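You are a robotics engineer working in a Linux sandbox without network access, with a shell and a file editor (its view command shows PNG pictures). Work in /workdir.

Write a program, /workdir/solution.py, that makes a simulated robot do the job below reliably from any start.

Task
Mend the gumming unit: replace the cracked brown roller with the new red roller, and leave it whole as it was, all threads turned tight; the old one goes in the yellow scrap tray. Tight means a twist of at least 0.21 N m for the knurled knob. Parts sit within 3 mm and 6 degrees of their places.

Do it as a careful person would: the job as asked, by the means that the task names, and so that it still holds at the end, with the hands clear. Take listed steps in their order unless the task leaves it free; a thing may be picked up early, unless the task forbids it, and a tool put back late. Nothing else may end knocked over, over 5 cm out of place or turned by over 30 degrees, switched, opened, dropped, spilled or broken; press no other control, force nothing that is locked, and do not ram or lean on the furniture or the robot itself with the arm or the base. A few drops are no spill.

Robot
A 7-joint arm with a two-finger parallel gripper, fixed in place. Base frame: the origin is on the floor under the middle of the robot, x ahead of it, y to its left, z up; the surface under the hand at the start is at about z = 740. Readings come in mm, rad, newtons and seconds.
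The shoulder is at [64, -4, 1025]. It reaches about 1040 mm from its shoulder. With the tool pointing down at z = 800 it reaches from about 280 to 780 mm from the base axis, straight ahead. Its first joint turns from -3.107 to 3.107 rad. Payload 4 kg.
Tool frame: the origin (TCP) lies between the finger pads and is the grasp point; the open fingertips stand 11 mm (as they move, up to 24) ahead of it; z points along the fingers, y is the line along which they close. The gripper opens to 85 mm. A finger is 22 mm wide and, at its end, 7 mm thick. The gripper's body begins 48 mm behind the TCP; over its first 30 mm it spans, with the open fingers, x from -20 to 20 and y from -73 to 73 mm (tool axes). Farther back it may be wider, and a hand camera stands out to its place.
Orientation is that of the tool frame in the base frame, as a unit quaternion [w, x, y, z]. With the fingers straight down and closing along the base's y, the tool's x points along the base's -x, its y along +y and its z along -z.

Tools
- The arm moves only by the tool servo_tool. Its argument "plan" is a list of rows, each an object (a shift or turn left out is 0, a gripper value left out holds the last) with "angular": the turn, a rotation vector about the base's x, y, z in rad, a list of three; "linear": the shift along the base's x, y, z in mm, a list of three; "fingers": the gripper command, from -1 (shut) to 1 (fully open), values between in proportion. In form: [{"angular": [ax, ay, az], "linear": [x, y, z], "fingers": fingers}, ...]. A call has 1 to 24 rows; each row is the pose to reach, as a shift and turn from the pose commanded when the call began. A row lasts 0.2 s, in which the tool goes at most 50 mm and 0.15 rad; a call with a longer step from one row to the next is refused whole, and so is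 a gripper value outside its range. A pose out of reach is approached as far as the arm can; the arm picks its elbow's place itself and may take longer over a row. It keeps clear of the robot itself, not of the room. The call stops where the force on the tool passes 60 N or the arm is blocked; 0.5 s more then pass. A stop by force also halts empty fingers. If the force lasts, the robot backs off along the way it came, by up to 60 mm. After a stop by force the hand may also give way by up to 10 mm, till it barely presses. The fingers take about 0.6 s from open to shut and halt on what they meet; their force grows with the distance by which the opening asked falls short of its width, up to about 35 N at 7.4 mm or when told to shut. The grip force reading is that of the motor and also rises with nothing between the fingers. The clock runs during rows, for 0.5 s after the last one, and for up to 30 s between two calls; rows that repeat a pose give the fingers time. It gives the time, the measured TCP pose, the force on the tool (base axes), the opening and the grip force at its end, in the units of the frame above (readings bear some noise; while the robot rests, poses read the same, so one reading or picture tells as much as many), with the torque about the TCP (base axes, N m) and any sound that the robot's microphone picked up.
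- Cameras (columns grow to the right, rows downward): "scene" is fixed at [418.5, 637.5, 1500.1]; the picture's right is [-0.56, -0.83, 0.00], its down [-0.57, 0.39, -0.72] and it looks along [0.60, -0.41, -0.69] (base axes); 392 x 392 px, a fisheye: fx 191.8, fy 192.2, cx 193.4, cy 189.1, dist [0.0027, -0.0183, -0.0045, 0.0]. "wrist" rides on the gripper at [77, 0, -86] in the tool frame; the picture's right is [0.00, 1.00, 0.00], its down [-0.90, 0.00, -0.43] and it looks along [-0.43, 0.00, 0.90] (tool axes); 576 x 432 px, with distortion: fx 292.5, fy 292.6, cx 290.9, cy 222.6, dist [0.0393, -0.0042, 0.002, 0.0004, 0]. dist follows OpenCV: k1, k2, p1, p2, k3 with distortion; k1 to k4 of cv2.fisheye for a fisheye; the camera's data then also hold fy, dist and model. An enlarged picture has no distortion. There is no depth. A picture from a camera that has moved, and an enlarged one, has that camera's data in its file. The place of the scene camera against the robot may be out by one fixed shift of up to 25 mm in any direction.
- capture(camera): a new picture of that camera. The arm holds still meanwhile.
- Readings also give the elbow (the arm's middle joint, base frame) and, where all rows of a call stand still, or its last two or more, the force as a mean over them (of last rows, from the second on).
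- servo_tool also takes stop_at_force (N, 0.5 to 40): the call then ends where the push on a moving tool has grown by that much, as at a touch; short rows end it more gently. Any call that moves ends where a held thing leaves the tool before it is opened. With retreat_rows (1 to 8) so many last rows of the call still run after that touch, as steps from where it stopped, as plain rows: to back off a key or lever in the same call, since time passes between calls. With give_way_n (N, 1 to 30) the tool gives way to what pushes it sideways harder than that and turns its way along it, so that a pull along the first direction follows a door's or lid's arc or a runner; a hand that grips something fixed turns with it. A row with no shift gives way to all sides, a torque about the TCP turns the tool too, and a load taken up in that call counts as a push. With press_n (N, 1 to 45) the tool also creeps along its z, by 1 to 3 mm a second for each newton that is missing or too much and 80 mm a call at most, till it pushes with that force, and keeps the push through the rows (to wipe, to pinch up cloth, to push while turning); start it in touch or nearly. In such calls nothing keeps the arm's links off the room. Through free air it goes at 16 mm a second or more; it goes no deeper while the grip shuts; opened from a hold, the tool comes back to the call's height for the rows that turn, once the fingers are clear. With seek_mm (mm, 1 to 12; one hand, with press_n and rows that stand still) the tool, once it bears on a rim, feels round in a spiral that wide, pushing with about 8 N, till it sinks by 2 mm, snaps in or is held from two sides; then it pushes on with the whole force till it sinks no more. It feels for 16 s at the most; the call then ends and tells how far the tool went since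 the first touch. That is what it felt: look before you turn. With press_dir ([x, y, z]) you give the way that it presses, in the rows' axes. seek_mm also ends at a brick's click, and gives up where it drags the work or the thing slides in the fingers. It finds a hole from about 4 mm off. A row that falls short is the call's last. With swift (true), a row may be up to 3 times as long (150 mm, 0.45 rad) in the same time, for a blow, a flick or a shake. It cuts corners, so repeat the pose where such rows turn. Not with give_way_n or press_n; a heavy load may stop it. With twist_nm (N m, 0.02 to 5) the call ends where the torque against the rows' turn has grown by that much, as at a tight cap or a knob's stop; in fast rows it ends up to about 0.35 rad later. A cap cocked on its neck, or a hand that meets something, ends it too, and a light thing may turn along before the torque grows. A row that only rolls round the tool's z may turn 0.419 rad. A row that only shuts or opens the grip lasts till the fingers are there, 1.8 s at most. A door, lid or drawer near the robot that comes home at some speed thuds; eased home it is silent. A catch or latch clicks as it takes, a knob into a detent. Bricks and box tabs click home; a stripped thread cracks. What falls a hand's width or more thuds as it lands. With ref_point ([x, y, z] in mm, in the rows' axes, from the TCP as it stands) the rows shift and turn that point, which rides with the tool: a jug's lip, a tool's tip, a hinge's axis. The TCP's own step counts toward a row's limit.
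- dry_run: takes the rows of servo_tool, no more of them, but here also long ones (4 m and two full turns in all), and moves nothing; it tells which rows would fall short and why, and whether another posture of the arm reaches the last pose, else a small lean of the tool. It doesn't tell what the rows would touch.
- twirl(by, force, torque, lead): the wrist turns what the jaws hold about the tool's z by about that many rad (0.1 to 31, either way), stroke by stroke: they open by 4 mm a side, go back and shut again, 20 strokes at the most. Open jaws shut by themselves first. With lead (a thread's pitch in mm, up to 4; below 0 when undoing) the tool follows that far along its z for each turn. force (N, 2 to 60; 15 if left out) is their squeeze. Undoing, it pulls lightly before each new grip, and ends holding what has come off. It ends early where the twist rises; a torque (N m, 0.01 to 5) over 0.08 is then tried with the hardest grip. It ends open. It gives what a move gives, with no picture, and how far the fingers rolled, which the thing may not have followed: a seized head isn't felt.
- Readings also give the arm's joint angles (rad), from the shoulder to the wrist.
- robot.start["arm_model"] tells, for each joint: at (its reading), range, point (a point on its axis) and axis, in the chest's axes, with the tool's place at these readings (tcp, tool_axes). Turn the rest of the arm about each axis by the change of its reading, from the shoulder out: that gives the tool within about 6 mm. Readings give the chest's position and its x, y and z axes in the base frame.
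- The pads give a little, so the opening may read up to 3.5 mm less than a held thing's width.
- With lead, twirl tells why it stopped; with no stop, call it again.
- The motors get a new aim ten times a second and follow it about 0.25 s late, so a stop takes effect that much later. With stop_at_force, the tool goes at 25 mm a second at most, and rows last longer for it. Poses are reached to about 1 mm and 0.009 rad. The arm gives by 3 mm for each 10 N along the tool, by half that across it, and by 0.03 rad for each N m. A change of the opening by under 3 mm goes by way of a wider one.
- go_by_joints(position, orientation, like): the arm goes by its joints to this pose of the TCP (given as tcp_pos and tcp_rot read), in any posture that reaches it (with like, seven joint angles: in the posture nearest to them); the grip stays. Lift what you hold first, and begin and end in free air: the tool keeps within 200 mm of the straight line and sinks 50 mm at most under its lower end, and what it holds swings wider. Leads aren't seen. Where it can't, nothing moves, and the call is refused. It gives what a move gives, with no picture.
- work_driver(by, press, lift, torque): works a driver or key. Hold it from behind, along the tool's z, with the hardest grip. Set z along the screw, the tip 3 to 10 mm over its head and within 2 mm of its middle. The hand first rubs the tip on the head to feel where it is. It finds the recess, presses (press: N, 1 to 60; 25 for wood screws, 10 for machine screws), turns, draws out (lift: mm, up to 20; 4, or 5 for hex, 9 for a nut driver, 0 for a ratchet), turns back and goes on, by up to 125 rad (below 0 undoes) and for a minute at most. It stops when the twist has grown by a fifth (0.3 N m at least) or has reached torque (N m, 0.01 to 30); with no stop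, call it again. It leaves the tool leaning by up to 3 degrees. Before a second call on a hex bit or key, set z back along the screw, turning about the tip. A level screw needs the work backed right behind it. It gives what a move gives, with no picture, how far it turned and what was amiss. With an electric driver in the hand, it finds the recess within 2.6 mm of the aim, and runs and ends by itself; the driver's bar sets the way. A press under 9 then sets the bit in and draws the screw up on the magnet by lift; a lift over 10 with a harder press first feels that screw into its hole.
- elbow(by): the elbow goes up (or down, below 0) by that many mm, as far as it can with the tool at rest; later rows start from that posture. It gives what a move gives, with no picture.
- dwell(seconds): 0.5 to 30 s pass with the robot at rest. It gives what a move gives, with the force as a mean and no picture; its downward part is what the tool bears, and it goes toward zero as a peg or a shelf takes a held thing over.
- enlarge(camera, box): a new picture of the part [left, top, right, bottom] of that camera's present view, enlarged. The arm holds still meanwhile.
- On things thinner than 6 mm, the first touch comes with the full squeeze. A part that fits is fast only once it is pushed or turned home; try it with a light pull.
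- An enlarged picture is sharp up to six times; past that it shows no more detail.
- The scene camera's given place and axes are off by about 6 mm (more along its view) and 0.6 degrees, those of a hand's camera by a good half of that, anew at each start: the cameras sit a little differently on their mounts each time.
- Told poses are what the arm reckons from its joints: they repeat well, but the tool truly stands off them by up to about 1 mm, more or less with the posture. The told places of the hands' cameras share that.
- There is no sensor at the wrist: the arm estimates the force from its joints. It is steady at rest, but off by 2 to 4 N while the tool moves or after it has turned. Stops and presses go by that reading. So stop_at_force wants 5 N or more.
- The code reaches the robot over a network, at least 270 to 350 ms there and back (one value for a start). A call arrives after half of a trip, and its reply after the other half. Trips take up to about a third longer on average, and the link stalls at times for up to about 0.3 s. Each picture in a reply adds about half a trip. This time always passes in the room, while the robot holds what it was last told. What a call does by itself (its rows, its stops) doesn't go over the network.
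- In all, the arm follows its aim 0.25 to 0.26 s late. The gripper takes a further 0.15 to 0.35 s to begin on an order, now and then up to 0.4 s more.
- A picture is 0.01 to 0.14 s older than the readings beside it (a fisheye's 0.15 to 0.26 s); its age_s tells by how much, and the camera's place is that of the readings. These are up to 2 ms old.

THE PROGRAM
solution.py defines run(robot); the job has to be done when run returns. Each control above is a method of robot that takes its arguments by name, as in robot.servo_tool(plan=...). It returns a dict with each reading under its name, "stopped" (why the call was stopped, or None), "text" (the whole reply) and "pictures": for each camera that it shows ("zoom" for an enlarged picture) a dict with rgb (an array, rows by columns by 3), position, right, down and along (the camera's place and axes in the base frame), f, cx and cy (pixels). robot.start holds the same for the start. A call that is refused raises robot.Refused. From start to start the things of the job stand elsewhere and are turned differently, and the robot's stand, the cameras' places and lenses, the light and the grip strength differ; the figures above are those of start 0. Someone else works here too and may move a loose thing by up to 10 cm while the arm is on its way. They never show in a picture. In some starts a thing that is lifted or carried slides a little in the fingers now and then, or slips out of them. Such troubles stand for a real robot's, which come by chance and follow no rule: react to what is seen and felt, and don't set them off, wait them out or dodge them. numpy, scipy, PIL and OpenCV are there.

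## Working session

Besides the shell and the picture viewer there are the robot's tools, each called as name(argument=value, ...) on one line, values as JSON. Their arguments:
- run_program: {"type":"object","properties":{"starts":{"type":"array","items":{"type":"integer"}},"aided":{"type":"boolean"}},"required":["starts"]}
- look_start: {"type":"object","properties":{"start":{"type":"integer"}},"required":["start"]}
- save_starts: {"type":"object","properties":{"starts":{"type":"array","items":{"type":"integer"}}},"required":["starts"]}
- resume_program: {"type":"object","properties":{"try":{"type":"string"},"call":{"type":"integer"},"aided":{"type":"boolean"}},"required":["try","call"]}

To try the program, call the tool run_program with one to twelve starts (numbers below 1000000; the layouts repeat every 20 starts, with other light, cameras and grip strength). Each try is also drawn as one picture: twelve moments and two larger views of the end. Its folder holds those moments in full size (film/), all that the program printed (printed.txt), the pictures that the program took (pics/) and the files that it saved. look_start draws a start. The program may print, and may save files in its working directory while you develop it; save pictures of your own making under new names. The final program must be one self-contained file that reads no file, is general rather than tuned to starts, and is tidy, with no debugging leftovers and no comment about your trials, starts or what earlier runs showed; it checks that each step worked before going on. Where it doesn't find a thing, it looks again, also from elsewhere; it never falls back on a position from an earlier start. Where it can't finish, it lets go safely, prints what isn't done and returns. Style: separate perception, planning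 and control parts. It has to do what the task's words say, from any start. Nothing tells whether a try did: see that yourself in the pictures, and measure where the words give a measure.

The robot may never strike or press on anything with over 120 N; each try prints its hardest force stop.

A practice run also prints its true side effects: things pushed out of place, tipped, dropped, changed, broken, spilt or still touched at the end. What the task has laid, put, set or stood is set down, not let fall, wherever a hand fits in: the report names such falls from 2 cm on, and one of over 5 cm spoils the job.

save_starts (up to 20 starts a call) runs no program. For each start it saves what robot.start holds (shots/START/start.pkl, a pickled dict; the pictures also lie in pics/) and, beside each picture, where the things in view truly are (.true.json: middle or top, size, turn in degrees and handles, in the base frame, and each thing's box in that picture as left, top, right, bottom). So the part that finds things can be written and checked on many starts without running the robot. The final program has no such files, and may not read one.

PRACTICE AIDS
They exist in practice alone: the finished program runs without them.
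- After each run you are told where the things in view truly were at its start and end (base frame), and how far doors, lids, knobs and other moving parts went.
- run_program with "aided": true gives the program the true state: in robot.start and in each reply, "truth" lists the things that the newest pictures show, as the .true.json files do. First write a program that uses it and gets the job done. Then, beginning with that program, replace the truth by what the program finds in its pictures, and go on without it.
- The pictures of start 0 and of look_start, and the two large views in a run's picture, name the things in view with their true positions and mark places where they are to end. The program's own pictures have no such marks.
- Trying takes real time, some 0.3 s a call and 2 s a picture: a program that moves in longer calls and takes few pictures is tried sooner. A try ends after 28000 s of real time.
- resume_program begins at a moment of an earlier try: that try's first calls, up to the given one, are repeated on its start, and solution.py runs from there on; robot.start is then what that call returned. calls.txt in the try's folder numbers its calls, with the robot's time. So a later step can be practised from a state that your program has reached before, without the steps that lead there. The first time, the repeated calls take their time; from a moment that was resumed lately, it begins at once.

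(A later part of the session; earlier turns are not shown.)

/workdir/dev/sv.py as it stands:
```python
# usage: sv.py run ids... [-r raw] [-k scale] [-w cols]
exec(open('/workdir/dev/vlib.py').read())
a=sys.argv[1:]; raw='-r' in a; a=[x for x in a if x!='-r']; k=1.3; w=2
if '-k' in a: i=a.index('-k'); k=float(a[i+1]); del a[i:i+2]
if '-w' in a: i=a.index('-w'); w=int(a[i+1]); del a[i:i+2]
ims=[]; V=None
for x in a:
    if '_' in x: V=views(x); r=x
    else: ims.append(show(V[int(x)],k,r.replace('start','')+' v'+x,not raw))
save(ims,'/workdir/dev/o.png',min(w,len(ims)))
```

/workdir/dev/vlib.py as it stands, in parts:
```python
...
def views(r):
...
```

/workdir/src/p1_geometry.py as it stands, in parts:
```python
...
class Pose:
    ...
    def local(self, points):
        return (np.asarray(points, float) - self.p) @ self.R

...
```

```bash
cd /workdir && for s in 3 0 17; do echo == $s; grep "GAP\|GRIP\|SEATED\|TROUBLE\|ATTEMPT" runs/019_start$s/log.txt | awk '/put the brown/{f=1} f' | cut -c1-150; done
```

```text
== 3
 456.8 ATTEMPT put the brown roller in the scrap tray
 491.9 GRIP [-2.57  0.15  8.18] r[    1. -2670.     0.] aim-pose [-0.18  0.32 -0.02] r[-1.  2. -1.]
 501.9 GAP 1.91
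 507.9 ATTEMPT fit the red roller
 528.6 GRIP [ 1.84 -0.17  9.75] r[3057.   -1.  725.] aim-pose [0.14 0.07 0.14] r[-1. -1. -0.]
 543.6 GAP -0.38
 546.6 CHECK_SEATED red roller
 550.0 SEATED red roller [ 0.13 -0.92 -0.88]
 550.0 ATTEMPT fit the blue roller
 568.7 GRIP [ 4.05 -0.18 10.9 ] r[3104.   -2.  483.] aim-pose [-0.03  0.06 -0.08] r[-0.  1.  0.]
 578.0 GAP -0.32
 580.9 CHECK_SEATED blue roller
 583.8 SEATED blue roller [-0.12 -0.4  -0.72]
 583.8 ATTEMPT fit the right keeper
 603.7 GRIP [-1.29 -0.23 32.19] r[3142.   -1.    3.] aim-pose [-0.21  0.01  0.07] r[-1.  1. -1.]
 613.1 GAP 12.78
 617.6 TROUBLE in align it has shifted too far in the fingers
 617.6 TROUBLE in insert it has shifted too far in the fingers
 619.6 GRIP [-1.31 -0.22 32.24] r[-3142.     1.   -15.] aim-pose [-0.03  0.05  0.33] r[-1. -0. -3.]
 628.5 GAP -1.50
 631.4 CHECK_SEATED right keeper
 633.9 SEATED right keeper [-0.34  0.03 -1.85]
 633.9 ATTEMPT fit the left keeper
 652.1 GRIP [-1.06 -0.18 33.56] r[3142.    6.   10.] aim-pose [ 0.24  0.28 -0.27] r[4. 0. 3.]
 661.2 GAP -1.44
 664.0 CHECK_SEATED left keeper
 666.5 SEATED left keeper [-0.27  0.06  0.02]
 666.5 ATTEMPT fit the right knob
 685.3 GRIP [-0.6  -0.19 28.23] r[3142.   -0.   10.] aim-pose [-0.15 -0.32  0.2 ] r[ 4. -1.  0.]
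 691.1 GAP -0.80
 827.0 CHECK_SEATED right knob
 832.3 SEATED right knob [ 0.1   0.02 -0.21]
 832.3 ATTEMPT fit the left knob
 851.6 GRIP [-0.49 -0.06 28.28] r[3142.   -0.    9.] aim-pose [ 0.06  0.32 -0.07] r[-3.  0. -3.]
 857.7 GAP -0.91
 994.8 CHECK_SEATED left knob
 999.8 SEATED left knob [-0.02 -0.07 -0.4 ]
== 0
 429.2 ATTEMPT put the brown roller in the scrap tray
 456.3 GRIP [-4.19  0.34  8.38] r[   -2. -2833.    -0.] aim-pose [0.25 0.13 0.36] r[-0.  2.  0.]
 465.8 GAP 1.57
 471.4 ATTEMPT fit the red roller
 489.9 GRIP [-3.7   0.53 10.79] r[   -3. -2840.    -0.] aim-pose [-0.04 -0.02  0.34] r[-3.  2. -1.]
 504.2 GAP -0.22
 507.0 CHECK_SEATED red roller
 510.1 SEATED red roller [ 0.09  0.85 -0.49]
 510.1 ATTEMPT fit the blue roller
 532.5 GRIP [ 4.13 -0.55 10.34] r[3104.   -7.  483.] aim-pose [-0.28  0.24 -0.09] r[-1. -1.  2.]
 541.6 GAP 0.20
 544.4 CHECK_SEATED blue roller
 552.4 SEATED blue roller [ 0.53  0.28 -0.39]
 552.4 ATTEMPT fit the right keeper
 571.9 GRIP [-0.8  -0.54 32.92] r[3142.   -3.   11.] aim-pose [ 0.25 -0.21 -0.13] r[ 0. -3.  0.]
 580.4 GAP 0.31
 583.1 CHECK_SEATED right keeper
 585.5 SEATED right keeper [-0.35  0.26  0.12]
 585.5 ATTEMPT fit the left keeper
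 603.6 GRIP [-1.01 -0.51 32.04] r[3142.    1.   22.] aim-pose [-0.14  0.1   0.27] r[ 1. -1.  2.]
 611.6 GAP 14.81
 615.6 GRIP [-1.   -0.5  31.75] r[3142.   -2.   17.] aim-pose [ 0.28 -0.04 -0.33] r[-0.  0.  2.]
 623.7 GAP 1.38
 626.5 CHECK_SEATED left keeper
 628.9 SEATED left keeper [0.22 0.28 0.94]
 628.9 ATTEMPT fit the right knob
 647.2 GRIP [-0.51 -0.05 27.93] r[ 2899. -1201.   -16.] aim-pose [ 0.09 -0.55  0.13] r[-4. -3.  1.]
 652.9 GAP 0.09
 787.2 CHECK_SEATED right knob
 794.4 SEATED right knob [-0.02  0.01 -0.06]
 794.4 ATTEMPT fit the left knob
 812.3 GRIP [-0.74 -0.45 27.66] r[3142.   -0.   12.] aim-pose [-0.02  0.37 -0.13] r[ 1. -3. -1.]
 818.1 GAP 0.24
 955.7 CHECK_SEATED left knob
 961.1 SEATED left knob [ 0.13  0.04 -0.12]
== 17
 434.4 ATTEMPT put the brown roller in the scrap tray
 462.1 GRIP [5.13 0.36 8.86] r[3104.   -8.  478.] aim-pose [ 0.17  0.28 -0.16] r[-1. -3. -3.]
 472.0 GAP 1.83
 478.0 ATTEMPT fit the red roller
 496.6 GRIP [-3.48 -0.08 11.14] r[   -7. -2837.    -1.] aim-pose [-0.42 -0.19  0.22] r[2. 1. 0.]
 511.0 GAP -0.38
 514.1 CHECK_SEATED red roller
 517.2 SEATED red roller [ 0.12  0.71 -0.71]
 517.2 ATTEMPT fit the blue roller
 540.4 GRIP [ 4.7   0.09 11.24] r[3105.   -4.  476.] aim-pose [-0.03 -0.06 -0.08] r[ 0. -0.  3.]
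 549.7 GAP -0.10
 552.3 CHECK_SEATED blue roller
 560.4 SEATED blue roller [ 0.08  0.82 -0.48]
 560.4 ATTEMPT fit the right keeper
 580.5 GRIP [-1.03  0.14 33.08] r[3142.  -10.   17.] aim-pose [-0.25  0.18  0.2 ] r[ 0. -4. -1.]
 589.5 GAP -0.13
 592.1 CHECK_SEATED right keeper
 594.5 SEATED right keeper [-0.28  0.31 -0.04]
 594.5 ATTEMPT fit the left keeper
 612.6 GRIP [-0.94  0.13 32.5 ] r[3142.  -10.   11.] aim-pose [ 0.15  0.02 -0.07] r[ 0. -0.  4.]
 621.4 GAP -0.70
 624.0 CHECK_SEATED left keeper
 626.5 SEATED left keeper [0.03 0.15 0.23]
 626.5 ATTEMPT fit the right knob
 645.2 GRIP [-0.59  0.7  28.13] r[-2902.  1202.    -2.] aim-pose [-0.36 -0.29  0.  ] r[ 0. -0.  2.]
 651.0 GAP -0.12
 782.2 CHECK_SEATED right knob
 788.0 SEATED right knob [-0.05 -0.03 -0.2 ]
 788.0 ATTEMPT fit the left knob
 806.1 GRIP [-0.58  0.21 27.78] r[3142.   -0.    7.] aim-pose [-0.25  0.01  0.  ] r[-3. -0.  5.]
 811.9 GAP -0.18
 944.3 CHECK_SEATED left knob
 949.4 SEATED left knob [-0.05 -0.04 -0.25]
```

```bash
cd /workdir && python3 dev/sv.py 019_start4 17 18 19 019_start13 32 34 019_start10 7 -w 3 -k 1.15
```

```text
(no output)
```

View /workdir/dev/o.png

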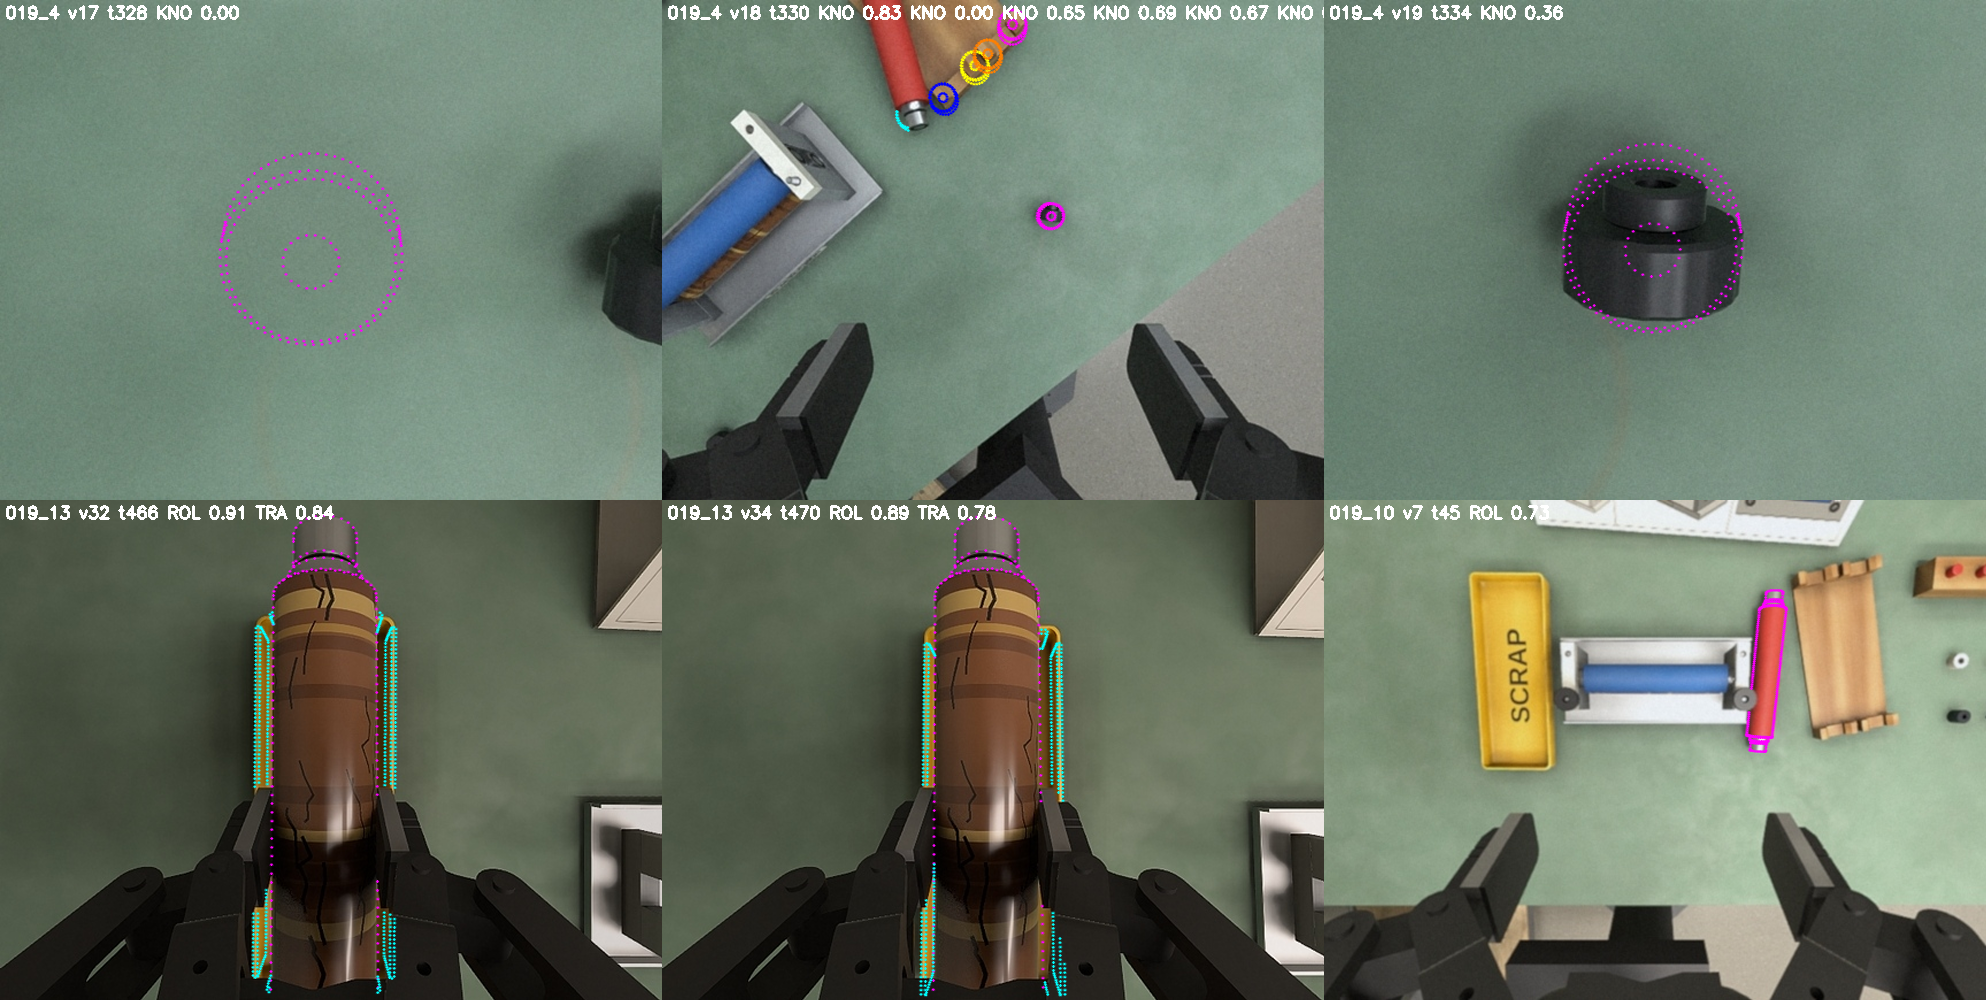

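```bash
cd /workdir && cat > dev/t10.py <<'E'
exec(open('/workdir/dev/vlib.py').read())
for r in sys.argv[1:]:
    V=views(r); print('==',r)
    for i,v in enumerate(V):
        for f in v.fits:
            if f['screens']==[] and f['name']!='FRAME':
                ts=[t for t in v.truth if 'centre' in t and np.linalg.norm(np.array(t['centre'])-f['pose'].p)<25]
                off={'KNOB':9,'KEEPER':7,'ROLLER':0}[f['name']]
                c=f['pose']((0,0,off))
                for t in ts[:1]: print(i,'t%.0f'%v.t,t['name'][:12],'w',v.opening,'sup %.2f'%f['support'],'fit-true',v.tool.R.T@(c-t['centre']),'true in tool',v.tool.local(t['centre']),'tilt',(f['pose'].R[2,:2]*1000).round(), t.get('size'))
E
python3 dev/t10.py 019_start13 019_start3 019_start0 019_start17 019_start4 | cut -c1-170; python3 - <<'E'
exec(open('/workdir/dev/vlib.py').read())
V=views('019_start4')
print([t for t in V[19].truth if 'knob' in t['name']])
E
```

```text
== 019_start13
11 t176 knurled knob w 28.1 sup 0.78 fit-true [-0.73  0.33  1.  ] true in tool [ 0.68 -0.14 16.84] tilt [-13.   3.] [28.0, 27.0, 18.0]
15 t319 knurled knob w 26.8 sup 0.86 fit-true [-0.66  0.34  0.93] true in tool [ 0.69 -0.09 16.84] tilt [ 1. -4.] [28.0, 27.0, 18.0]
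19 t353 bearing keep w 15.6 sup 0.86 fit-true [-0.17  0.01  0.88] true in tool [ 0.9   0.2  24.65] tilt [-7.  1.] [16.0, 80.0, 14.0]
23 t385 bearing keep w 15.6 sup 0.84 fit-true [-1.35  0.05  1.67] true in tool [ 1.81  0.14 23.69] tilt [-12.  -1.] [16.0, 80.0, 14.0]
28 t424 blue roller w 35.5 sup 0.91 fit-true [-0.14  0.66  1.16] true in tool [-6.72 -0.49  8.  ] tilt [ 2. -1.] [222.0, 36.0, 36.0]
32 t466 cracked brow w 36.0 sup 0.91 fit-true [ 1.16  0.57 -1.84] true in tool [-7.3  -0.16  7.1 ] tilt [-26.  -2.] [222.0, 36.0, 36.0]
33 t468 cracked brow w 36.0 sup 0.88 fit-true [ 1.43  0.56 -3.08] true in tool [-6.93  0.32  6.35] tilt [-20.   2.] [222.0, 36.0, 36.0]
34 t470 cracked brow w 36.0 sup 0.89 fit-true [ 2.3   0.83 -3.57] true in tool [-7.79  0.05  6.83] tilt [-2. -2.] [222.0, 36.0, 36.0]
35 t485 cracked brow w 36.0 sup 0.89 fit-true [ 0.98  0.19 -2.12] true in tool [-6.7   0.49  6.25] tilt [ 9. -2.] [222.0, 36.0, 36.0]
36 t487 cracked brow w 36.0 sup 0.88 fit-true [ 0.44  0.09 -0.39] true in tool [-6.51  0.2   6.38] tilt [15.  3.] [222.0, 36.0, 36.0]
37 t490 cracked brow w 36.0 sup 0.86 fit-true [ 0.71  0.55 -1.42] true in tool [-6.7  -0.02  6.26] tilt [-6. -3.] [222.0, 36.0, 36.0]
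38 t492 cracked brow w 36.0 sup 0.87 fit-true [ 0.78  0.55 -2.75] true in tool [-6.39  0.22  6.52] tilt [-7. -3.] [222.0, 36.0, 36.0]
39 t494 cracked brow w 36.0 sup 0.88 fit-true [ 0.96  0.24 -2.73] true in tool [-6.46  0.6   6.15] tilt [-4. -3.] [222.0, 36.0, 36.0]
40 t509 cracked brow w 36.0 sup 0.89 fit-true [ 1.68  0.85 -3.93] true in tool [-7.12  0.04  7.04] tilt [-2. -2.] [222.0, 36.0, 36.0]
41 t523 cracked brow w 36.0 sup 0.89 fit-true [ 1.27  0.76 -4.18] true in tool [-6.67  0.15  7.19] tilt [ 6. -0.] [222.0, 36.0, 36.0]
42 t538 cracked brow w 36.0 sup 0.89 fit-true [ 1.23  0.51 -3.68] true in tool [-6.63  0.42  6.69] tilt [-3. -0.] [222.0, 36.0, 36.0]
== 019_start3
11 t186 knurled knob w 28.0 sup 0.89 fit-true [-0.95 -0.08  0.76] true in tool [ 1.55 -0.   18.6 ] tilt [-5. -2.] [28.0, 27.0, 18.0]
15 t340 knurled knob w 26.8 sup 0.94 fit-true [-0.97  0.07  0.33] true in tool [ 0.67 -0.19 18.55] tilt [2. 1.] [28.0, 27.0, 18.0]
19 t373 bearing keep w 15.6 sup 0.49 fit-true [-1.56 -0.22  1.43] true in tool [ 2.05  0.08 25.  ] tilt [-5. -3.] [16.0, 80.0, 14.0]
23 t405 bearing keep w 15.6 sup 0.28 fit-true [-0.94 -0.19  1.46] true in tool [ 2.16  0.01 24.21] tilt [4. 2.] [16.0, 80.0, 14.0]
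28 t444 blue roller w 35.6 sup 0.85 fit-true [-0.08 -1.22  1.04] true in tool [-7.62  0.99  7.86] tilt [-1.  3.] [222.0, 36.0, 36.0]
32 t485 cracked brow w 36.0 sup 0.91 fit-true [-0.9   0.08 -0.4 ] true in tool [-5.28 -0.22  7.02] tilt [16. -4.] [222.0, 36.0, 36.0]
33 t487 cracked brow w 36.0 sup 0.89 fit-true [ 0.02  0.45 -0.77] true in tool [-6.09 -0.57  6.98] tilt [ 5. -1.] [222.0, 36.0, 36.0]
34 t490 cracked brow w 36.0 sup 0.92 fit-true [ 0.22 -0.15 -0.76] true in tool [-6.16  0.03  7.39] tilt [ 8. -0.] [222.0, 36.0, 36.0]
35 t492 cracked brow w 36.0 sup 0.88 fit-true [ 0.12  0.11 -0.64] true in tool [-6.13 -0.26  6.76] tilt [-1.  2.] [222.0, 36.0, 36.0]
39 t529 red roller w 36.0 sup 0.93 fit-true [ 0.57 -0.98  1.93] true in tool [-6.59  0.82  5.95] tilt [-19.  -1.] [222.0, 36.0, 36.0]
43 t569 blue roller w 35.6 sup 0.83 fit-true [ 0.   -0.42  0.93] true in tool [-7.18  0.25  8.23] tilt [-10.   1.] [222.0, 36.0, 36.0]
47 t604 bearing keep w 15.6 sup 0.50 fit-true [-1.32 -0.28  0.96] true in tool [ 2.55  0.05 24.23] tilt [-3. -2.] [16.0, 80.0, 14.0]
48 t618 bearing keep w 15.6 sup 0.49 fit-true [-0.65  0.21  1.53] true in tool [ 1.81 -0.45 23.77] tilt [-2. -3.] [16.0, 80.0, 14.0]
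49 t620 bearing keep w 15.6 sup 0.61 fit-true [-0.73  0.23  1.39] true in tool [ 1.8  -0.45 23.87] tilt [-10.  -3.] [16.0, 80.0, 14.0]
53 t652 bearing keep w 15.6 sup 0.61 fit-true [-1.04 -0.06  1.91] true in tool [ 1.92 -0.13 24.65] tilt [-8.  5.] [16.0, 80.0, 14.0]
57 t685 knurled knob w 26.8 sup 0.94 fit-true [-1.09 -0.56  1.44] true in tool [ 1.57  0.37 17.79] tilt [-9.  5.] [28.0, 27.0, 18.0]
61 t852 knurled knob w 28.0 sup 0.93 fit-true [-0.73  0.54  0.73] true in tool [ 1.11 -0.6  18.55] tilt [-8. -3.] [28.0, 27.0, 18.0]
== 019_start0
12 t182 knurled knob w 26.7 sup 0.78 fit-true [-0.11 -1.09  0.66] true in tool [ 1.22  0.6  17.45] tilt [-7.  0.] [28.0, 27.0, 18.0]
16 t316 knurled knob w 27.9 sup 0.88 fit-true [-0.02 -1.6  -0.03] true in tool [ 1.69  1.11 18.02] tilt [-6.  1.] [28.0, 27.0, 18.0]
20 t348 bearing keep w 15.5 sup 0.86 fit-true [-0.48 -0.55  0.76] true in tool [ 0.71  0.05 24.8 ] tilt [-8.  2.] [16.0, 80.0, 14.0]
24 t380 bearing keep w 15.5 sup 0.86 fit-true [-0.31 -1.59  1.  ] true in tool [ 1.    1.09 24.71] tilt [-9. -4.] [16.0, 80.0, 14.0]
29 t417 blue roller w 36.0 sup 0.90 fit-true [ 1.3  -1.46  0.55] true in tool [-8.03  0.79  7.92] tilt [-6.  1.] [222.0, 36.0, 36.0]
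33 t456 cracked brow w 35.6 sup 0.78 fit-true [-0.33 -1.59 -1.31] true in tool [-6.21  1.26  8.01] tilt [ 5. -0.] [222.0, 36.0, 36.0]
37 t490 red roller w 35.6 sup 0.89 fit-true [-0.   -0.34  0.47] true in tool [-6.74 -0.18  8.72] tilt [0. 4.] [222.0, 36.0, 36.0]
41 t532 blue roller w 35.6 sup 0.88 fit-true [ 1.87 -1.01  0.51] true in tool [-8.94  0.48  8.09] tilt [-8. -1.] [222.0, 36.0, 36.0]
45 t572 bearing keep w 15.5 sup 0.86 fit-true [ 0.22 -1.77  1.41] true in tool [ 0.41  1.23 24.52] tilt [-10.   1.] [16.0, 80.0, 14.0]
49 t604 bearing keep w 15.5 sup 0.78 fit-true [-0.7  -1.47  0.61] true in tool [ 1.36  0.96 24.44] tilt [-14.   3.] [16.0, 80.0, 14.0]
50 t616 bearing keep w 15.5 sup 0.83 fit-true [-0.33 -1.19  0.68] true in tool [ 1.05  0.69 24.08] tilt [4. 2.] [16.0, 80.0, 14.0]
54 t647 knurled knob w 27.6 sup 0.77 fit-true [-0.72 -1.17  0.45] true in tool [ 1.19  0.63 18.47] tilt [ 6. -2.] [28.0, 27.0, 18.0]
58 t812 knurled knob w 26.7 sup 0.76 fit-true [-0.7  -0.88  0.72] true in tool [ 1.29  0.43 17.94] tilt [-10.   2.] [28.0, 27.0, 18.0]
== 019_start17
11 t182 knurled knob w 27.6 sup 0.87 fit-true [-0.56 -0.1   2.49] true in tool [ 0.96  0.29 15.39] tilt [-19.   2.] [28.0, 27.0, 18.0]
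15 t320 knurled knob w 27.9 sup 0.86 fit-true [-0.67 -0.76  2.52] true in tool [ 1.55  0.91 15.69] tilt [-8.  2.] [28.0, 27.0, 18.0]
19 t352 bearing keep w 15.5 sup 0.84 fit-true [-0.72 -0.05  2.6 ] true in tool [ 0.77  0.18 22.62] tilt [-9.  3.] [16.0, 80.0, 14.0]
23 t384 bearing keep w 15.5 sup 0.85 fit-true [-0.63  0.16  3.11] true in tool [ 1.04 -0.02 22.4 ] tilt [-9.  1.] [16.0, 80.0, 14.0]
28 t421 blue roller w 35.6 sup 0.86 fit-true [ 0.66 -0.49  3.68] true in tool [-7.81  0.48  4.32] tilt [-8. -1.] [222.0, 36.0, 36.0]
32 t458 cracked brow w 35.6 sup 0.87 fit-true [ 0.85 -0.24  2.01] true in tool [-7.69  0.47  5.84] tilt [-25.   1.] [222.0, 36.0, 36.0]
33 t460 cracked brow w 35.6 sup 0.83 fit-true [-0.12 -0.76  0.95] true in tool [-7.51  1.1   6.04] tilt [18.  2.] [222.0, 36.0, 36.0]
34 t462 cracked brow w 35.6 sup 0.82 fit-true [-0.68 -0.01  0.72] true in tool [-6.87  0.39  6.19] tilt [-8.  0.] [222.0, 36.0, 36.0]
38 t497 red roller w 35.6 sup 0.87 fit-true [-0.21 -0.1   2.8 ] true in tool [-6.45  0.19  6.79] tilt [ 6. -2.] [222.0, 36.0, 36.0]
42 t540 blue roller w 35.6 sup 0.90 fit-true [ 0.45 -0.26  3.92] true in tool [-8.29  0.36  5.4 ] tilt [-6.  4.] [222.0, 36.0, 36.0]
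46 t580 bearing keep w 15.5 sup 0.83 fit-true [-0.69 -0.69  3.45] true in tool [ 1.44  0.82 22.65] tilt [-18.  -0.] [16.0, 80.0, 14.0]
50 t613 bearing keep w 15.5 sup 0.88 fit-true [-0.67 -0.16  3.42] true in tool [ 1.43  0.29 22.09] tilt [-9.  1.] [16.0, 80.0, 14.0]
54 t645 knurled knob w 27.6 sup 0.79 fit-true [-1.1  -0.18  3.23] true in tool [ 1.99  0.28 15.9 ] tilt [-3.  2.] [28.0, 27.0, 18.0]
58 t806 knurled knob w 27.9 sup 0.83 fit-true [-0.95 -0.08  2.64] true in tool [ 1.45  0.29 16.13] tilt [-5. -2.] [28.0, 27.0, 18.0]
== 019_start4
11 t173 knurled knob w 26.4 sup 0.91 fit-true [ 0.55  0.87 -1.14] true in tool [-0.79 -1.03 15.63] tilt [-11.   2.] [28.0, 27.0, 18.0]
15 t313 knurled knob w 26.9 sup 0.89 fit-true [ 0.37  0.8  -0.33] true in tool [-0.08 -0.93 18.52] tilt [-4.  4.] [28.0, 27.0, 18.0]
[{'name': 'knurled knob', 'centre': [429.0, 129.0, 749.0], 'size': [28.0, 27.0, 18.0], 'yaw': 0.0, 'tilt': 0, 'foot_top_z': [740.0, 758.0]}, {'name': 'knurled knob', 'centre': [387.0, -349.0, 753.0], 'size': [28.0, 27.0, 18.0], 'yaw': 42.0, 'tilt': 90, 'foot_top_z': [736.0, 771.0]}]
```

```bash
cd /workdir && awk '/fit the left knob/{f=1} f' runs/019_start0/log.txt | sed -n '14,60p' | cut -c1-330; grep -h "twirl" runs/019_start{3,17}/log.txt | cut -c1-330
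```

```text
 810.2 ALIGN left knob frame
 812.3   > servo 7 [203.   16.2   0. ] [-0. -0. -0.]  -> [551.9, 66.1, 905.2] F [0.3, -0.2, -1.0] Mz 0.22 w 26.7 j3/7 -0.199 -0.234 
 812.3   fit v58 KNOB sup 0.76 at [551.21  66.9  877.28] yaw 0.004 d [ 0.53  0.45 -0.16] r[-0.  8. -0.] 
 812.3   fit v58 FRAME sup 0.91 at [579.75 -38.35 739.9 ] yaw 0.004 d [ 0.49 -0.1   0.52] r[0. 0. 1.] 
 812.3 GRIP [-0.74 -0.45 27.66] r[3142.   -0.   12.] aim-pose [-0.02  0.37 -0.13] r[ 1. -3. -1.]
 812.3 LOWER
 814.4   > servo 1 [-0.4 -0.4  0. ] [-0.   -0.01  0.  ]  -> [551.5, 66.0, 905.4] F [0.5, -0.5, 0.4] Mz 0.13 w 26.7 j3/7 -0.197 -0.239 
 815.7   > servo 3 [  0.    0.  -22.5] [-0.  0.  0.]  -> [551.5, 66.0, 882.8] F [-0.2, -0.7, -0.3] Mz 0.06 w 26.7 j3/7 -0.19 -0.244 
 818.1   > servo 11 [  0.    0.  -16.1] [ 0. -0.  0.] {'stop_at_force': 5} -> [552.2, 65.5, 873.8] F [1.1, -1.1, 0.2] Mz -0.07 w 26.7 j3/7 -0.19 -0.243 ["stopped in row 8: the force on the tool changed by as much as was asked; the commanded pose now lies on the row's line, as far along as the tool got"]
 818.1 GAP 0.24
 819.5   > servo 2 [0. 0. 0.] [0. 0. 0.]  -> [551.2, 66.2, 873.7] F [0.2, -1.1, -0.6] Mz 0.04 w 42.5 j3/7 -0.19 -0.243 
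 819.5 SCREW_HOME left knob
 824.6   > servo 12 [ 0.7  0.5 -0.4] [-0.02  0.    2.59]  -> [552.0, 66.0, 873.6] F [-0.1, -3.5, 3.2] Mz 0.03 w 26.7 j3/7 -1.396 1.628 
 829.0   > servo 12 [0. 0. 0.] [ 0.03 -0.01 -4.7 ] {'twist_nm': 0.45} -> [552.5, 65.4, 872.5] F [0.6, -3.1, -0.6] Mz -0.09 w 26.7 j3/7 1.222 -1.508 
 835.3   > servo 15 [ 0.   0.  -0.7] [-0.03  0.01  3.86]  -> [552.2, 66.6, 872.4] F [-2.5, 0.9, -1.6] Mz -0.05 w 27.6 j3/7 -1.161 0.913 
 839.7   > servo 12 [0. 0. 0.] [ 0.03 -0.01 -4.7 ] {'twist_nm': 0.45} -> [551.6, 65.7, 871.6] F [-1.8, -4.3, 2.0] Mz -0.11 w 27.3 j3/7 1.274 -2.327 
 847.5   > servo 17 [ 0.   0.  -0.7] [-0.03  0.01  4.68]  -> [552.2, 66.6, 872.3] F [1.1, -0.6, 0.3] Mz 0.0 w 27.6 j3/7 -1.159 0.89 
 852.4   > servo 12 [0. 0. 0.] [ 0.03 -0.01 -4.7 ] {'twist_nm': 0.45} -> [551.8, 65.7, 871.3] F [-3.6, -5.4, 2.3] Mz -0.07 w 27.6 j3/7 1.304 -2.33 
 859.4   > servo 17 [ 0.   0.  -0.7] [-0.03  0.01  4.68]  -> [552.0, 66.8, 871.7] F [-2.1, -0.3, 2.2] Mz 0.0 w 27.3 j3/7 -1.237 0.819 
 863.7   > servo 12 [0. 0. 0.] [ 0.03 -0.01 -4.7 ] {'twist_nm': 0.45} -> [551.5, 65.6, 870.9] F [-1.3, -5.5, 1.2] Mz -0.08 w 26.7 j3/7 1.36 -2.321 
 871.0   > servo 17 [ 0.   0.  -0.7] [-0.03  0.01  4.67]  -> [552.2, 66.7, 870.3] F [0.3, 1.1, 0.4] Mz -0.11 w 27.9 j3/7 -1.203 0.806 
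 878.7   > servo 12 [0. 0. 0.] [ 0.03 -0.01 -4.7 ] {'twist_nm': 0.45} -> [551.7, 65.5, 869.6] F [-2.5, -4.8, 2.4] Mz -0.08 w 27.9 j3/7 1.307 -2.372 
 886.3   > servo 17 [ 0.   0.  -0.7] [-0.03  0.01  4.72]  -> [552.4, 66.2, 869.7] F [0.7, -1.7, -0.9] Mz 0.07 w 26.7 j3/7 -1.21 0.826 
 892.6   > servo 12 [0. 0. 0.] [ 0.03 -0.01 -4.7 ] {'twist_nm': 0.45} -> [552.3, 65.5, 869.0] F [-0.9, -2.6, 2.4] Mz -0.2 w 26.7 j3/7 1.3 -2.354 
 899.6   > servo 17 [ 0.   0.  -0.7] [-0.03  0.01  4.7 ]  -> [552.2, 66.8, 869.4] F [-3.1, 0.3, 0.1] Mz -0.11 w 27.9 j3/7 -1.244 0.812 
 905.2   > servo 12 [0. 0. 0.] [ 0.03 -0.01 -4.7 ] {'twist_nm': 0.45} -> [551.7, 65.5, 868.3] F [-0.4, -4.9, 2.6] Mz -0.03 w 27.9 j3/7 1.353 -2.327 
 907.6   > servo 2 [0. 0. 0.] [0. 0. 0.]  -> [551.7, 65.5, 868.4] F [1.3, -1.2, 3.2] Mz -0.03 w 42.8 j3/7 1.351 -2.335 
 910.1   > servo 6 [0. 0. 0.] [-0.02  0.    2.33]  -> [552.7, 66.3, 869.6] F [0.3, 0.2, -0.9] Mz 0.37 w 42.8 j3/7 -0.391 -1.035 
 911.1   > servo 1 [ 0.   0.  -0.7] [ 0.    0.01 -0.  ]  -> [552.4, 66.5, 868.3] F [2.0, 0.1, -0.5] Mz 0.3 w 42.5 j3/7 -0.391 -1.03 
 942.5   > twirl 0 [] []  -> [552.6, 65.6, 867.4] F [0.7, -0.2, 1.5] Mz 0.17 w 41.5 j3/7 0.475 -1.887 ['fingers rolled: 5.253', 'strokes: 4', 'stopped: the twist at the wrist rose to the torque asked for']
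 954.5   > twirl 0 [] []  -> [552.4, 65.4, 867.2] F [0.6, -0.3, 0.9] Mz 0.13 w 41.5 j3/7 0.494 -1.943 ['fingers rolled: 0.035', 'strokes: 2', 'stopped: the twist at the wrist rose to the torque asked for']
 955.7   > servo 2 [ 0.  0. 20.] [0. 0. 0.]  -> [551.8, 65.7, 887.3] F [0.7, -0.2, 0.0] Mz -0.06 w 41.5 j3/7 0.506 -1.958 
 955.7 CHECK_SEATED left knob
 956.7   > servo 1 [ 0.   0.  17.8] [0. 0. 0.]  -> [552.3, 64.7, 905.1] F [0.2, 0.6, 0.1] Mz 0.04 w 41.5 j3/7 0.517 -1.967 
 961.1   > servo 18 [-0.1  1.1  6.4] [-0.   -0.    2.12]  -> [552.2, 66.5, 911.5] F [0.0, 1.1, -2.1] Mz 0.34 w 41.5 j3/7 -0.023 -0.145 
 961.1   fit v59 FRAME sup 0.90 at [579.76 -38.19 740.11] yaw 0.005 d [0.01 0.16 0.2 ] r[0. 0. 0.] 
 961.1   fit v59 KNOB sup 0.87 at [552.42  66.73 839.98] yaw 0.005 d [ 0.13  0.04 -0.12] r[0. 0. 0.] 
 961.1 SEATED left knob [ 0.13  0.04 -0.12]
 963.5   > servo 3 [  0.    0.  128.5] [0. 0. 0.]  -> [551.9, 66.6, 1039.8] F [-0.1, -0.4, -1.5] Mz 0.32 w 41.5 j3/7 -0.023 -0.14 
 813.8   > twirl 0 [] []  -> [652.2, -95.2, 867.5] F [-1.4, 1.0, 0.1] Mz 0.12 w 41.2 j3/7 0.042 -1.897 ['fingers rolled: 5.096', 'strokes: 4', 'stopped: the twist at the wrist rose to the torque asked for']
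 825.8   > twirl 0 [] []  -> [652.1, -95.4, 867.3] F [-0.1, -0.7, -0.4] Mz 0.09 w 41.6 j3/7 0.052 -1.899 ['fingers rolled: 0.017', 'strokes: 2', 'stopped: the twist at the wrist rose to the torque asked for']
 981.5   > twirl 0 [] []  -> [652.1, 114.2, 867.2] F [1.3, 0.8, 1.4] Mz -0.09 w 41.2 j3/7 0.017 -1.895 ['fingers rolled: 5.096', 'strokes: 4', 'stopped: the twist at the wrist rose to the torque asked for']
 993.5   > twirl 0 [] []  -> [652.1, 113.8, 867.2] F [-0.5, -0.2, -0.8] Mz -0.08 w 40.4 j3/7 0.03 -1.904 ['fingers rolled: 0.017', 'strokes: 2', 'stopped: the twist at the wrist rose to the torque asked for']
 768.8   > twirl 0 [] []  -> [603.0, -144.7, 865.4] F [-1.2, -1.1, 3.1] Mz 0.08 w 41.2 j3/7 0.192 -1.95 ['fingers rolled: 5.096', 'strokes: 4', 'stopped: the twist at the wrist rose to the torque asked for']
 780.9   > twirl 0 [] []  -> [603.1, -144.7, 865.6] F [-1.3, -0.5, 3.9] Mz 0.06 w 40.3 j3/7 0.227 -2.028 ['fingers rolled: 0.017', 'strokes: 2', 'stopped: the twist at the wrist rose to the torque asked for']
 930.0   > twirl 0 [] []  -> [602.5, 65.5, 865.4] F [-0.5, -0.7, -0.7] Mz -0.04 w 40.0 j3/7 0.145 -1.847 ['fingers rolled: 5.079', 'strokes: 4', 'stopped: the twist at the wrist rose to the torque asked for']
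 943.0   > twirl 0 [] []  -> [602.6, 65.6, 865.4] F [-0.4, -2.1, 1.1] Mz 0.02 w 41.2 j3/7 0.171 -1.899 ['fingers rolled: 0.0', 'strokes: 2', 'stopped: the twist at the wrist rose to the torque asked for']
```

```bash
cd /workdir && awk '/fit the left keeper/{f=1} f' runs/019_start0/log.txt | sed -n '12,36p' | cut -c1-200;  awk '/fit the right keeper/{f=1} f' runs/019_start3/log.txt | sed -n '12,42p' | cut -c1-200; python3 dev/sv.py 019_start3 23 47 019_start0 49 37 -w 2 -k 1.5
```

```text
 601.4   > servo 5 [  0.    0.  125.2] [ 0. -0.  0.]  -> [359.0, 111.2, 905.5] F [1.6, 0.2, -1.3] Mz -0.18 w 15.5 j3/7 -0.421 -0.503 
 601.4 INSERT left keeper
 601.4 ALIGN left keeper frame
 603.6   > servo 7 [220.  -44.2   0. ] [ 0. -0. -0.]  -> [578.7, 66.4, 904.6] F [0.4, -0.4, -0.2] Mz -0.04 w 15.5 j3/7 -0.333 -0.302 
 603.6   fit v49 KEEPER sup 0.78 at [578.2   67.49 872.4 ] yaw 0.002 d [ 0.57  0.51 -0.05] r[ 0. 14. -0.] 
 603.6   fit v49 FRAME sup 0.90 at [579.43 -38.44 739.05] yaw 0.004 d [ 0.01  0.01 -0.64] r[ 0.  0. -1.] 
 603.6 GRIP [-1.01 -0.51 32.04] r[3142.    1.   22.] aim-pose [-0.14  0.1   0.27] r[ 1. -1.  2.]
 603.6 LOWER
 605.5   > servo 1 [-0.8 -0.5  0. ] [-0.   -0.01  0.  ]  -> [578.6, 66.4, 905.1] F [0.7, 1.3, 0.0] Mz -0.07 w 15.5 j3/7 -0.335 -0.302 
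 606.9   > servo 3 [  0.    0.  -18.8] [-0. -0. -0.]  -> [578.3, 66.2, 886.6] F [2.0, 0.2, 0.6] Mz 0.03 w 15.5 j3/7 -0.326 -0.309 
 610.1   > servo 23 [ -0.1  -0.1 -36.2] [-0. -0.  0.] {'stop_at_force': 5} -> [578.9, 66.2, 871.8] F [-2.0, -0.2, -0.5] Mz 0.05 w 15.5 j3/7 -0.319 -0.312 ["stopped in row 12: the force on the tool cha
 611.6   > servo 14 [ -0.1  -0.  -21.7] [-0. -0.  0.] {'stop_at_force': 5} -> [579.0, 66.2, 871.9] F [1.9, 0.4, 0.5] Mz -0.04 w 15.5 j3/7 -0.316 -0.316 ["stopped in row 4: the force on the tool change
 611.6 GAP 14.81
 613.2   > servo 4 [ 0.   0.  14.2] [0. 0. 0.] {'stop_at_force': 12} -> [578.8, 66.2, 886.1] F [-1.8, 0.2, -1.8] Mz 0.03 w 15.5 j3/7 -0.319 -0.311 
 613.2 ALIGN left keeper frame
 614.2   > servo 1 [ 0.   0.  18.9] [0. 0. 0.]  -> [578.3, 66.2, 904.5] F [-1.0, 0.8, -1.6] Mz 0.05 w 15.5 j3/7 -0.325 -0.302 
 615.6   > servo 3 [-0.1 -0.   0. ] [-0. -0.  0.]  -> [578.4, 66.1, 905.5] F [-0.2, 0.1, -2.1] Mz 0.06 w 15.5 j3/7 -0.325 -0.302 
 615.6   fit v50 KEEPER sup 0.83 at [578.71  67.21 873.32] yaw 0.003 d [ 0.08 -0.01  0.29] r[ 0. -3.  2.] 
 615.6   fit v50 FRAME sup 0.91 at [579.62 -38.31 738.97] yaw 0.004 d [ 0.19  0.13 -0.09] r[0. 0. 0.] 
 615.6 GRIP [-1.   -0.5  31.75] r[3142.   -2.   17.] aim-pose [ 0.28 -0.04 -0.33] r[-0.  0.  2.]
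 615.6 LOWER
 617.4   > servo 1 [0.1 0.1 0. ] [-0.  0. -0.]  -> [578.3, 66.1, 905.4] F [0.0, -0.4, -1.9] Mz 0.07 w 15.5 j3/7 -0.325 -0.302 
 618.8   > servo 3 [  0.    0.  -19.4] [0. 0. 0.]  -> [578.5, 66.8, 885.7] F [-0.5, 0.5, -1.2] Mz -0.02 w 15.5 j3/7 -0.316 -0.309 
 623.7   > servo 23 [ -0.1  -0.2 -36. ] [0. 0. 0.] {'stop_at_force': 5} -> [578.9, 66.1, 858.1] F [-0.3, -0.3, 0.4] Mz -0.07 w 15.5 j3/7 -0.302 -0.318 ["stopped in row 21: the force on the tool change
 623.7 GAP 1.38
 601.7   > servo 5 [  0.    0.  126.2] [0. 0. 0.]  -> [529.3, -150.2, 905.8] F [0.3, 0.0, -1.5] Mz 0.03 w 15.6 j3/7 -0.565 0.005 
 601.7 INSERT right keeper
 601.7 ALIGN right keeper frame
 603.7   > servo 6 [149.4  55.4   0. ] [-0.  0. -0.]  -> [678.3, -94.8, 904.9] F [0.2, -0.2, -1.3] Mz 0.03 w 15.6 j3/7 -0.485 -0.056 
 603.7   fit v47 KEEPER sup 0.50 at [678.66 -94.74 873.04] yaw 0.003 d [ 1.22  0.23 -0.2 ] r[0. 2. 1.] 
 603.7   fit v47 FRAME sup 0.82 at [678.64  10.   739.92] yaw -0.001 d [ 0.01 -0.21  0.59] r[ 0.  0. -1.] 
 603.7 GRIP [-1.29 -0.23 32.19] r[3142.   -1.    3.] aim-pose [-0.21  0.01  0.07] r[-1.  1. -1.]
 603.7 LOWER
 605.9   > servo 1 [-1.3 -0.4  0. ] [ 0. -0. -0.]  -> [677.1, -95.6, 904.5] F [0.4, -1.7, -0.9] Mz 0.05 w 15.6 j3/7 -0.482 -0.063 
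 607.4   > servo 3 [  0.    0.  -17.9] [ 0. -0.  0.]  -> [677.2, -95.0, 886.6] F [0.7, 0.4, -0.7] Mz 0.07 w 15.6 j3/7 -0.51 -0.086 
 611.3   > servo 23 [  0.   -0.1 -35.8] [ 0. -0.  0.] {'stop_at_force': 5} -> [677.9, -95.0, 870.9] F [0.6, -1.1, 1.0] Mz -0.01 w 15.6 j3/7 -0.499 -0.089 ["stopped in row 15: the force on the tool cha
 613.1   > servo 13 [  0.   -0.  -19.8] [ 0. -0.  0.] {'stop_at_force': 5} -> [677.9, -95.0, 870.9] F [1.0, -0.3, 1.4] Mz -0.01 w 15.6 j3/7 -0.499 -0.087 ["stopped in row 4: the force on the tool chan
 613.1 GAP 12.78
 615.0   > servo 5 [ 0.   0.  16.2] [0. 0. 0.] {'stop_at_force': 12} -> [676.8, -94.7, 886.9] F [0.7, 0.6, -0.9] Mz 0.03 w 15.6 j3/7 -0.501 -0.08 
 615.0 ALIGN right keeper frame
 616.0   > servo 1 [ 0.   0.  17.9] [0. 0. 0.]  -> [677.1, -95.1, 904.5] F [0.2, -0.3, -2.1] Mz 0.06 w 15.6 j3/7 -0.501 -0.072 
 617.6   > servo 3 [ 0. -0.  0.] [ 0. -0.  0.]  -> [677.2, -95.3, 904.5] F [-0.2, 0.7, -1.5] Mz 0.07 w 15.6 j3/7 -0.503 -0.063 
 617.6   fit v48 KEEPER sup 0.49 at [677.33 -95.23 872.47] yaw 0.002 d [-0.07  0.01 -0.11] r[-0. -1. -0.] 
 617.6 TROUBLE in align it has shifted too far in the fingers
 617.6 TROUBLE in insert it has shifted too far in the fingers
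 617.6 RECOVER
 617.6 INSERT right keeper
 617.6 ALIGN right keeper frame
 619.6   > servo 3 [0.  0.  0.2] [ 0. -0. -0.]  -> [677.2, -95.3, 904.5] F [0.1, 0.4, -1.7] Mz 0.04 w 15.6 j3/7 -0.503 -0.063 
 619.6   fit v49 KEEPER sup 0.61 at [677.2  -95.26 872.61] yaw 0.002 d [-0.21 -0.01 -0.06] r[ 0.  7. -0.] 
 619.6   fit v49 FRAME sup 0.87 at [678.96   9.96 740.26] yaw -0.000 d [ 0.32 -0.04  0.34] r[0. 0. 1.] 
 619.6 GRIP [-1.31 -0.22 32.24] r[-3142.     1.   -15.] aim-pose [-0.03  0.05  0.33] r[-1. -0. -3.]
 619.6 LOWER
 621.7   > servo 1 [ 0.4 -0.   0. ] [ 0.   -0.01 -0.  ]  -> [677.7, -95.7, 905.7] F [1.0, -1.0, -1.6] Mz -0.09 w 15.6 j3/7 -0.508 -0.061 
 623.1   > servo 3 [  0.    0.  -17.3] [ 0. -0.  0.]  -> [677.3, -94.8, 887.4] F [-2.2, -0.6, -2.6] Mz -0.02 w 15.6 j3/7 -0.499 -0.07 
 628.5   > servo 23 [  0.1  -0.2 -36. ] [-0.  0. -0.] {'stop_at_force': 5} -> [678.3, -95.5, 857.0] F [0.4, 0.6, 1.8] Mz -0.04 w 15.6 j3/7 -0.485 -0.077 ["stopped in row 22: the force on the tool chan
```

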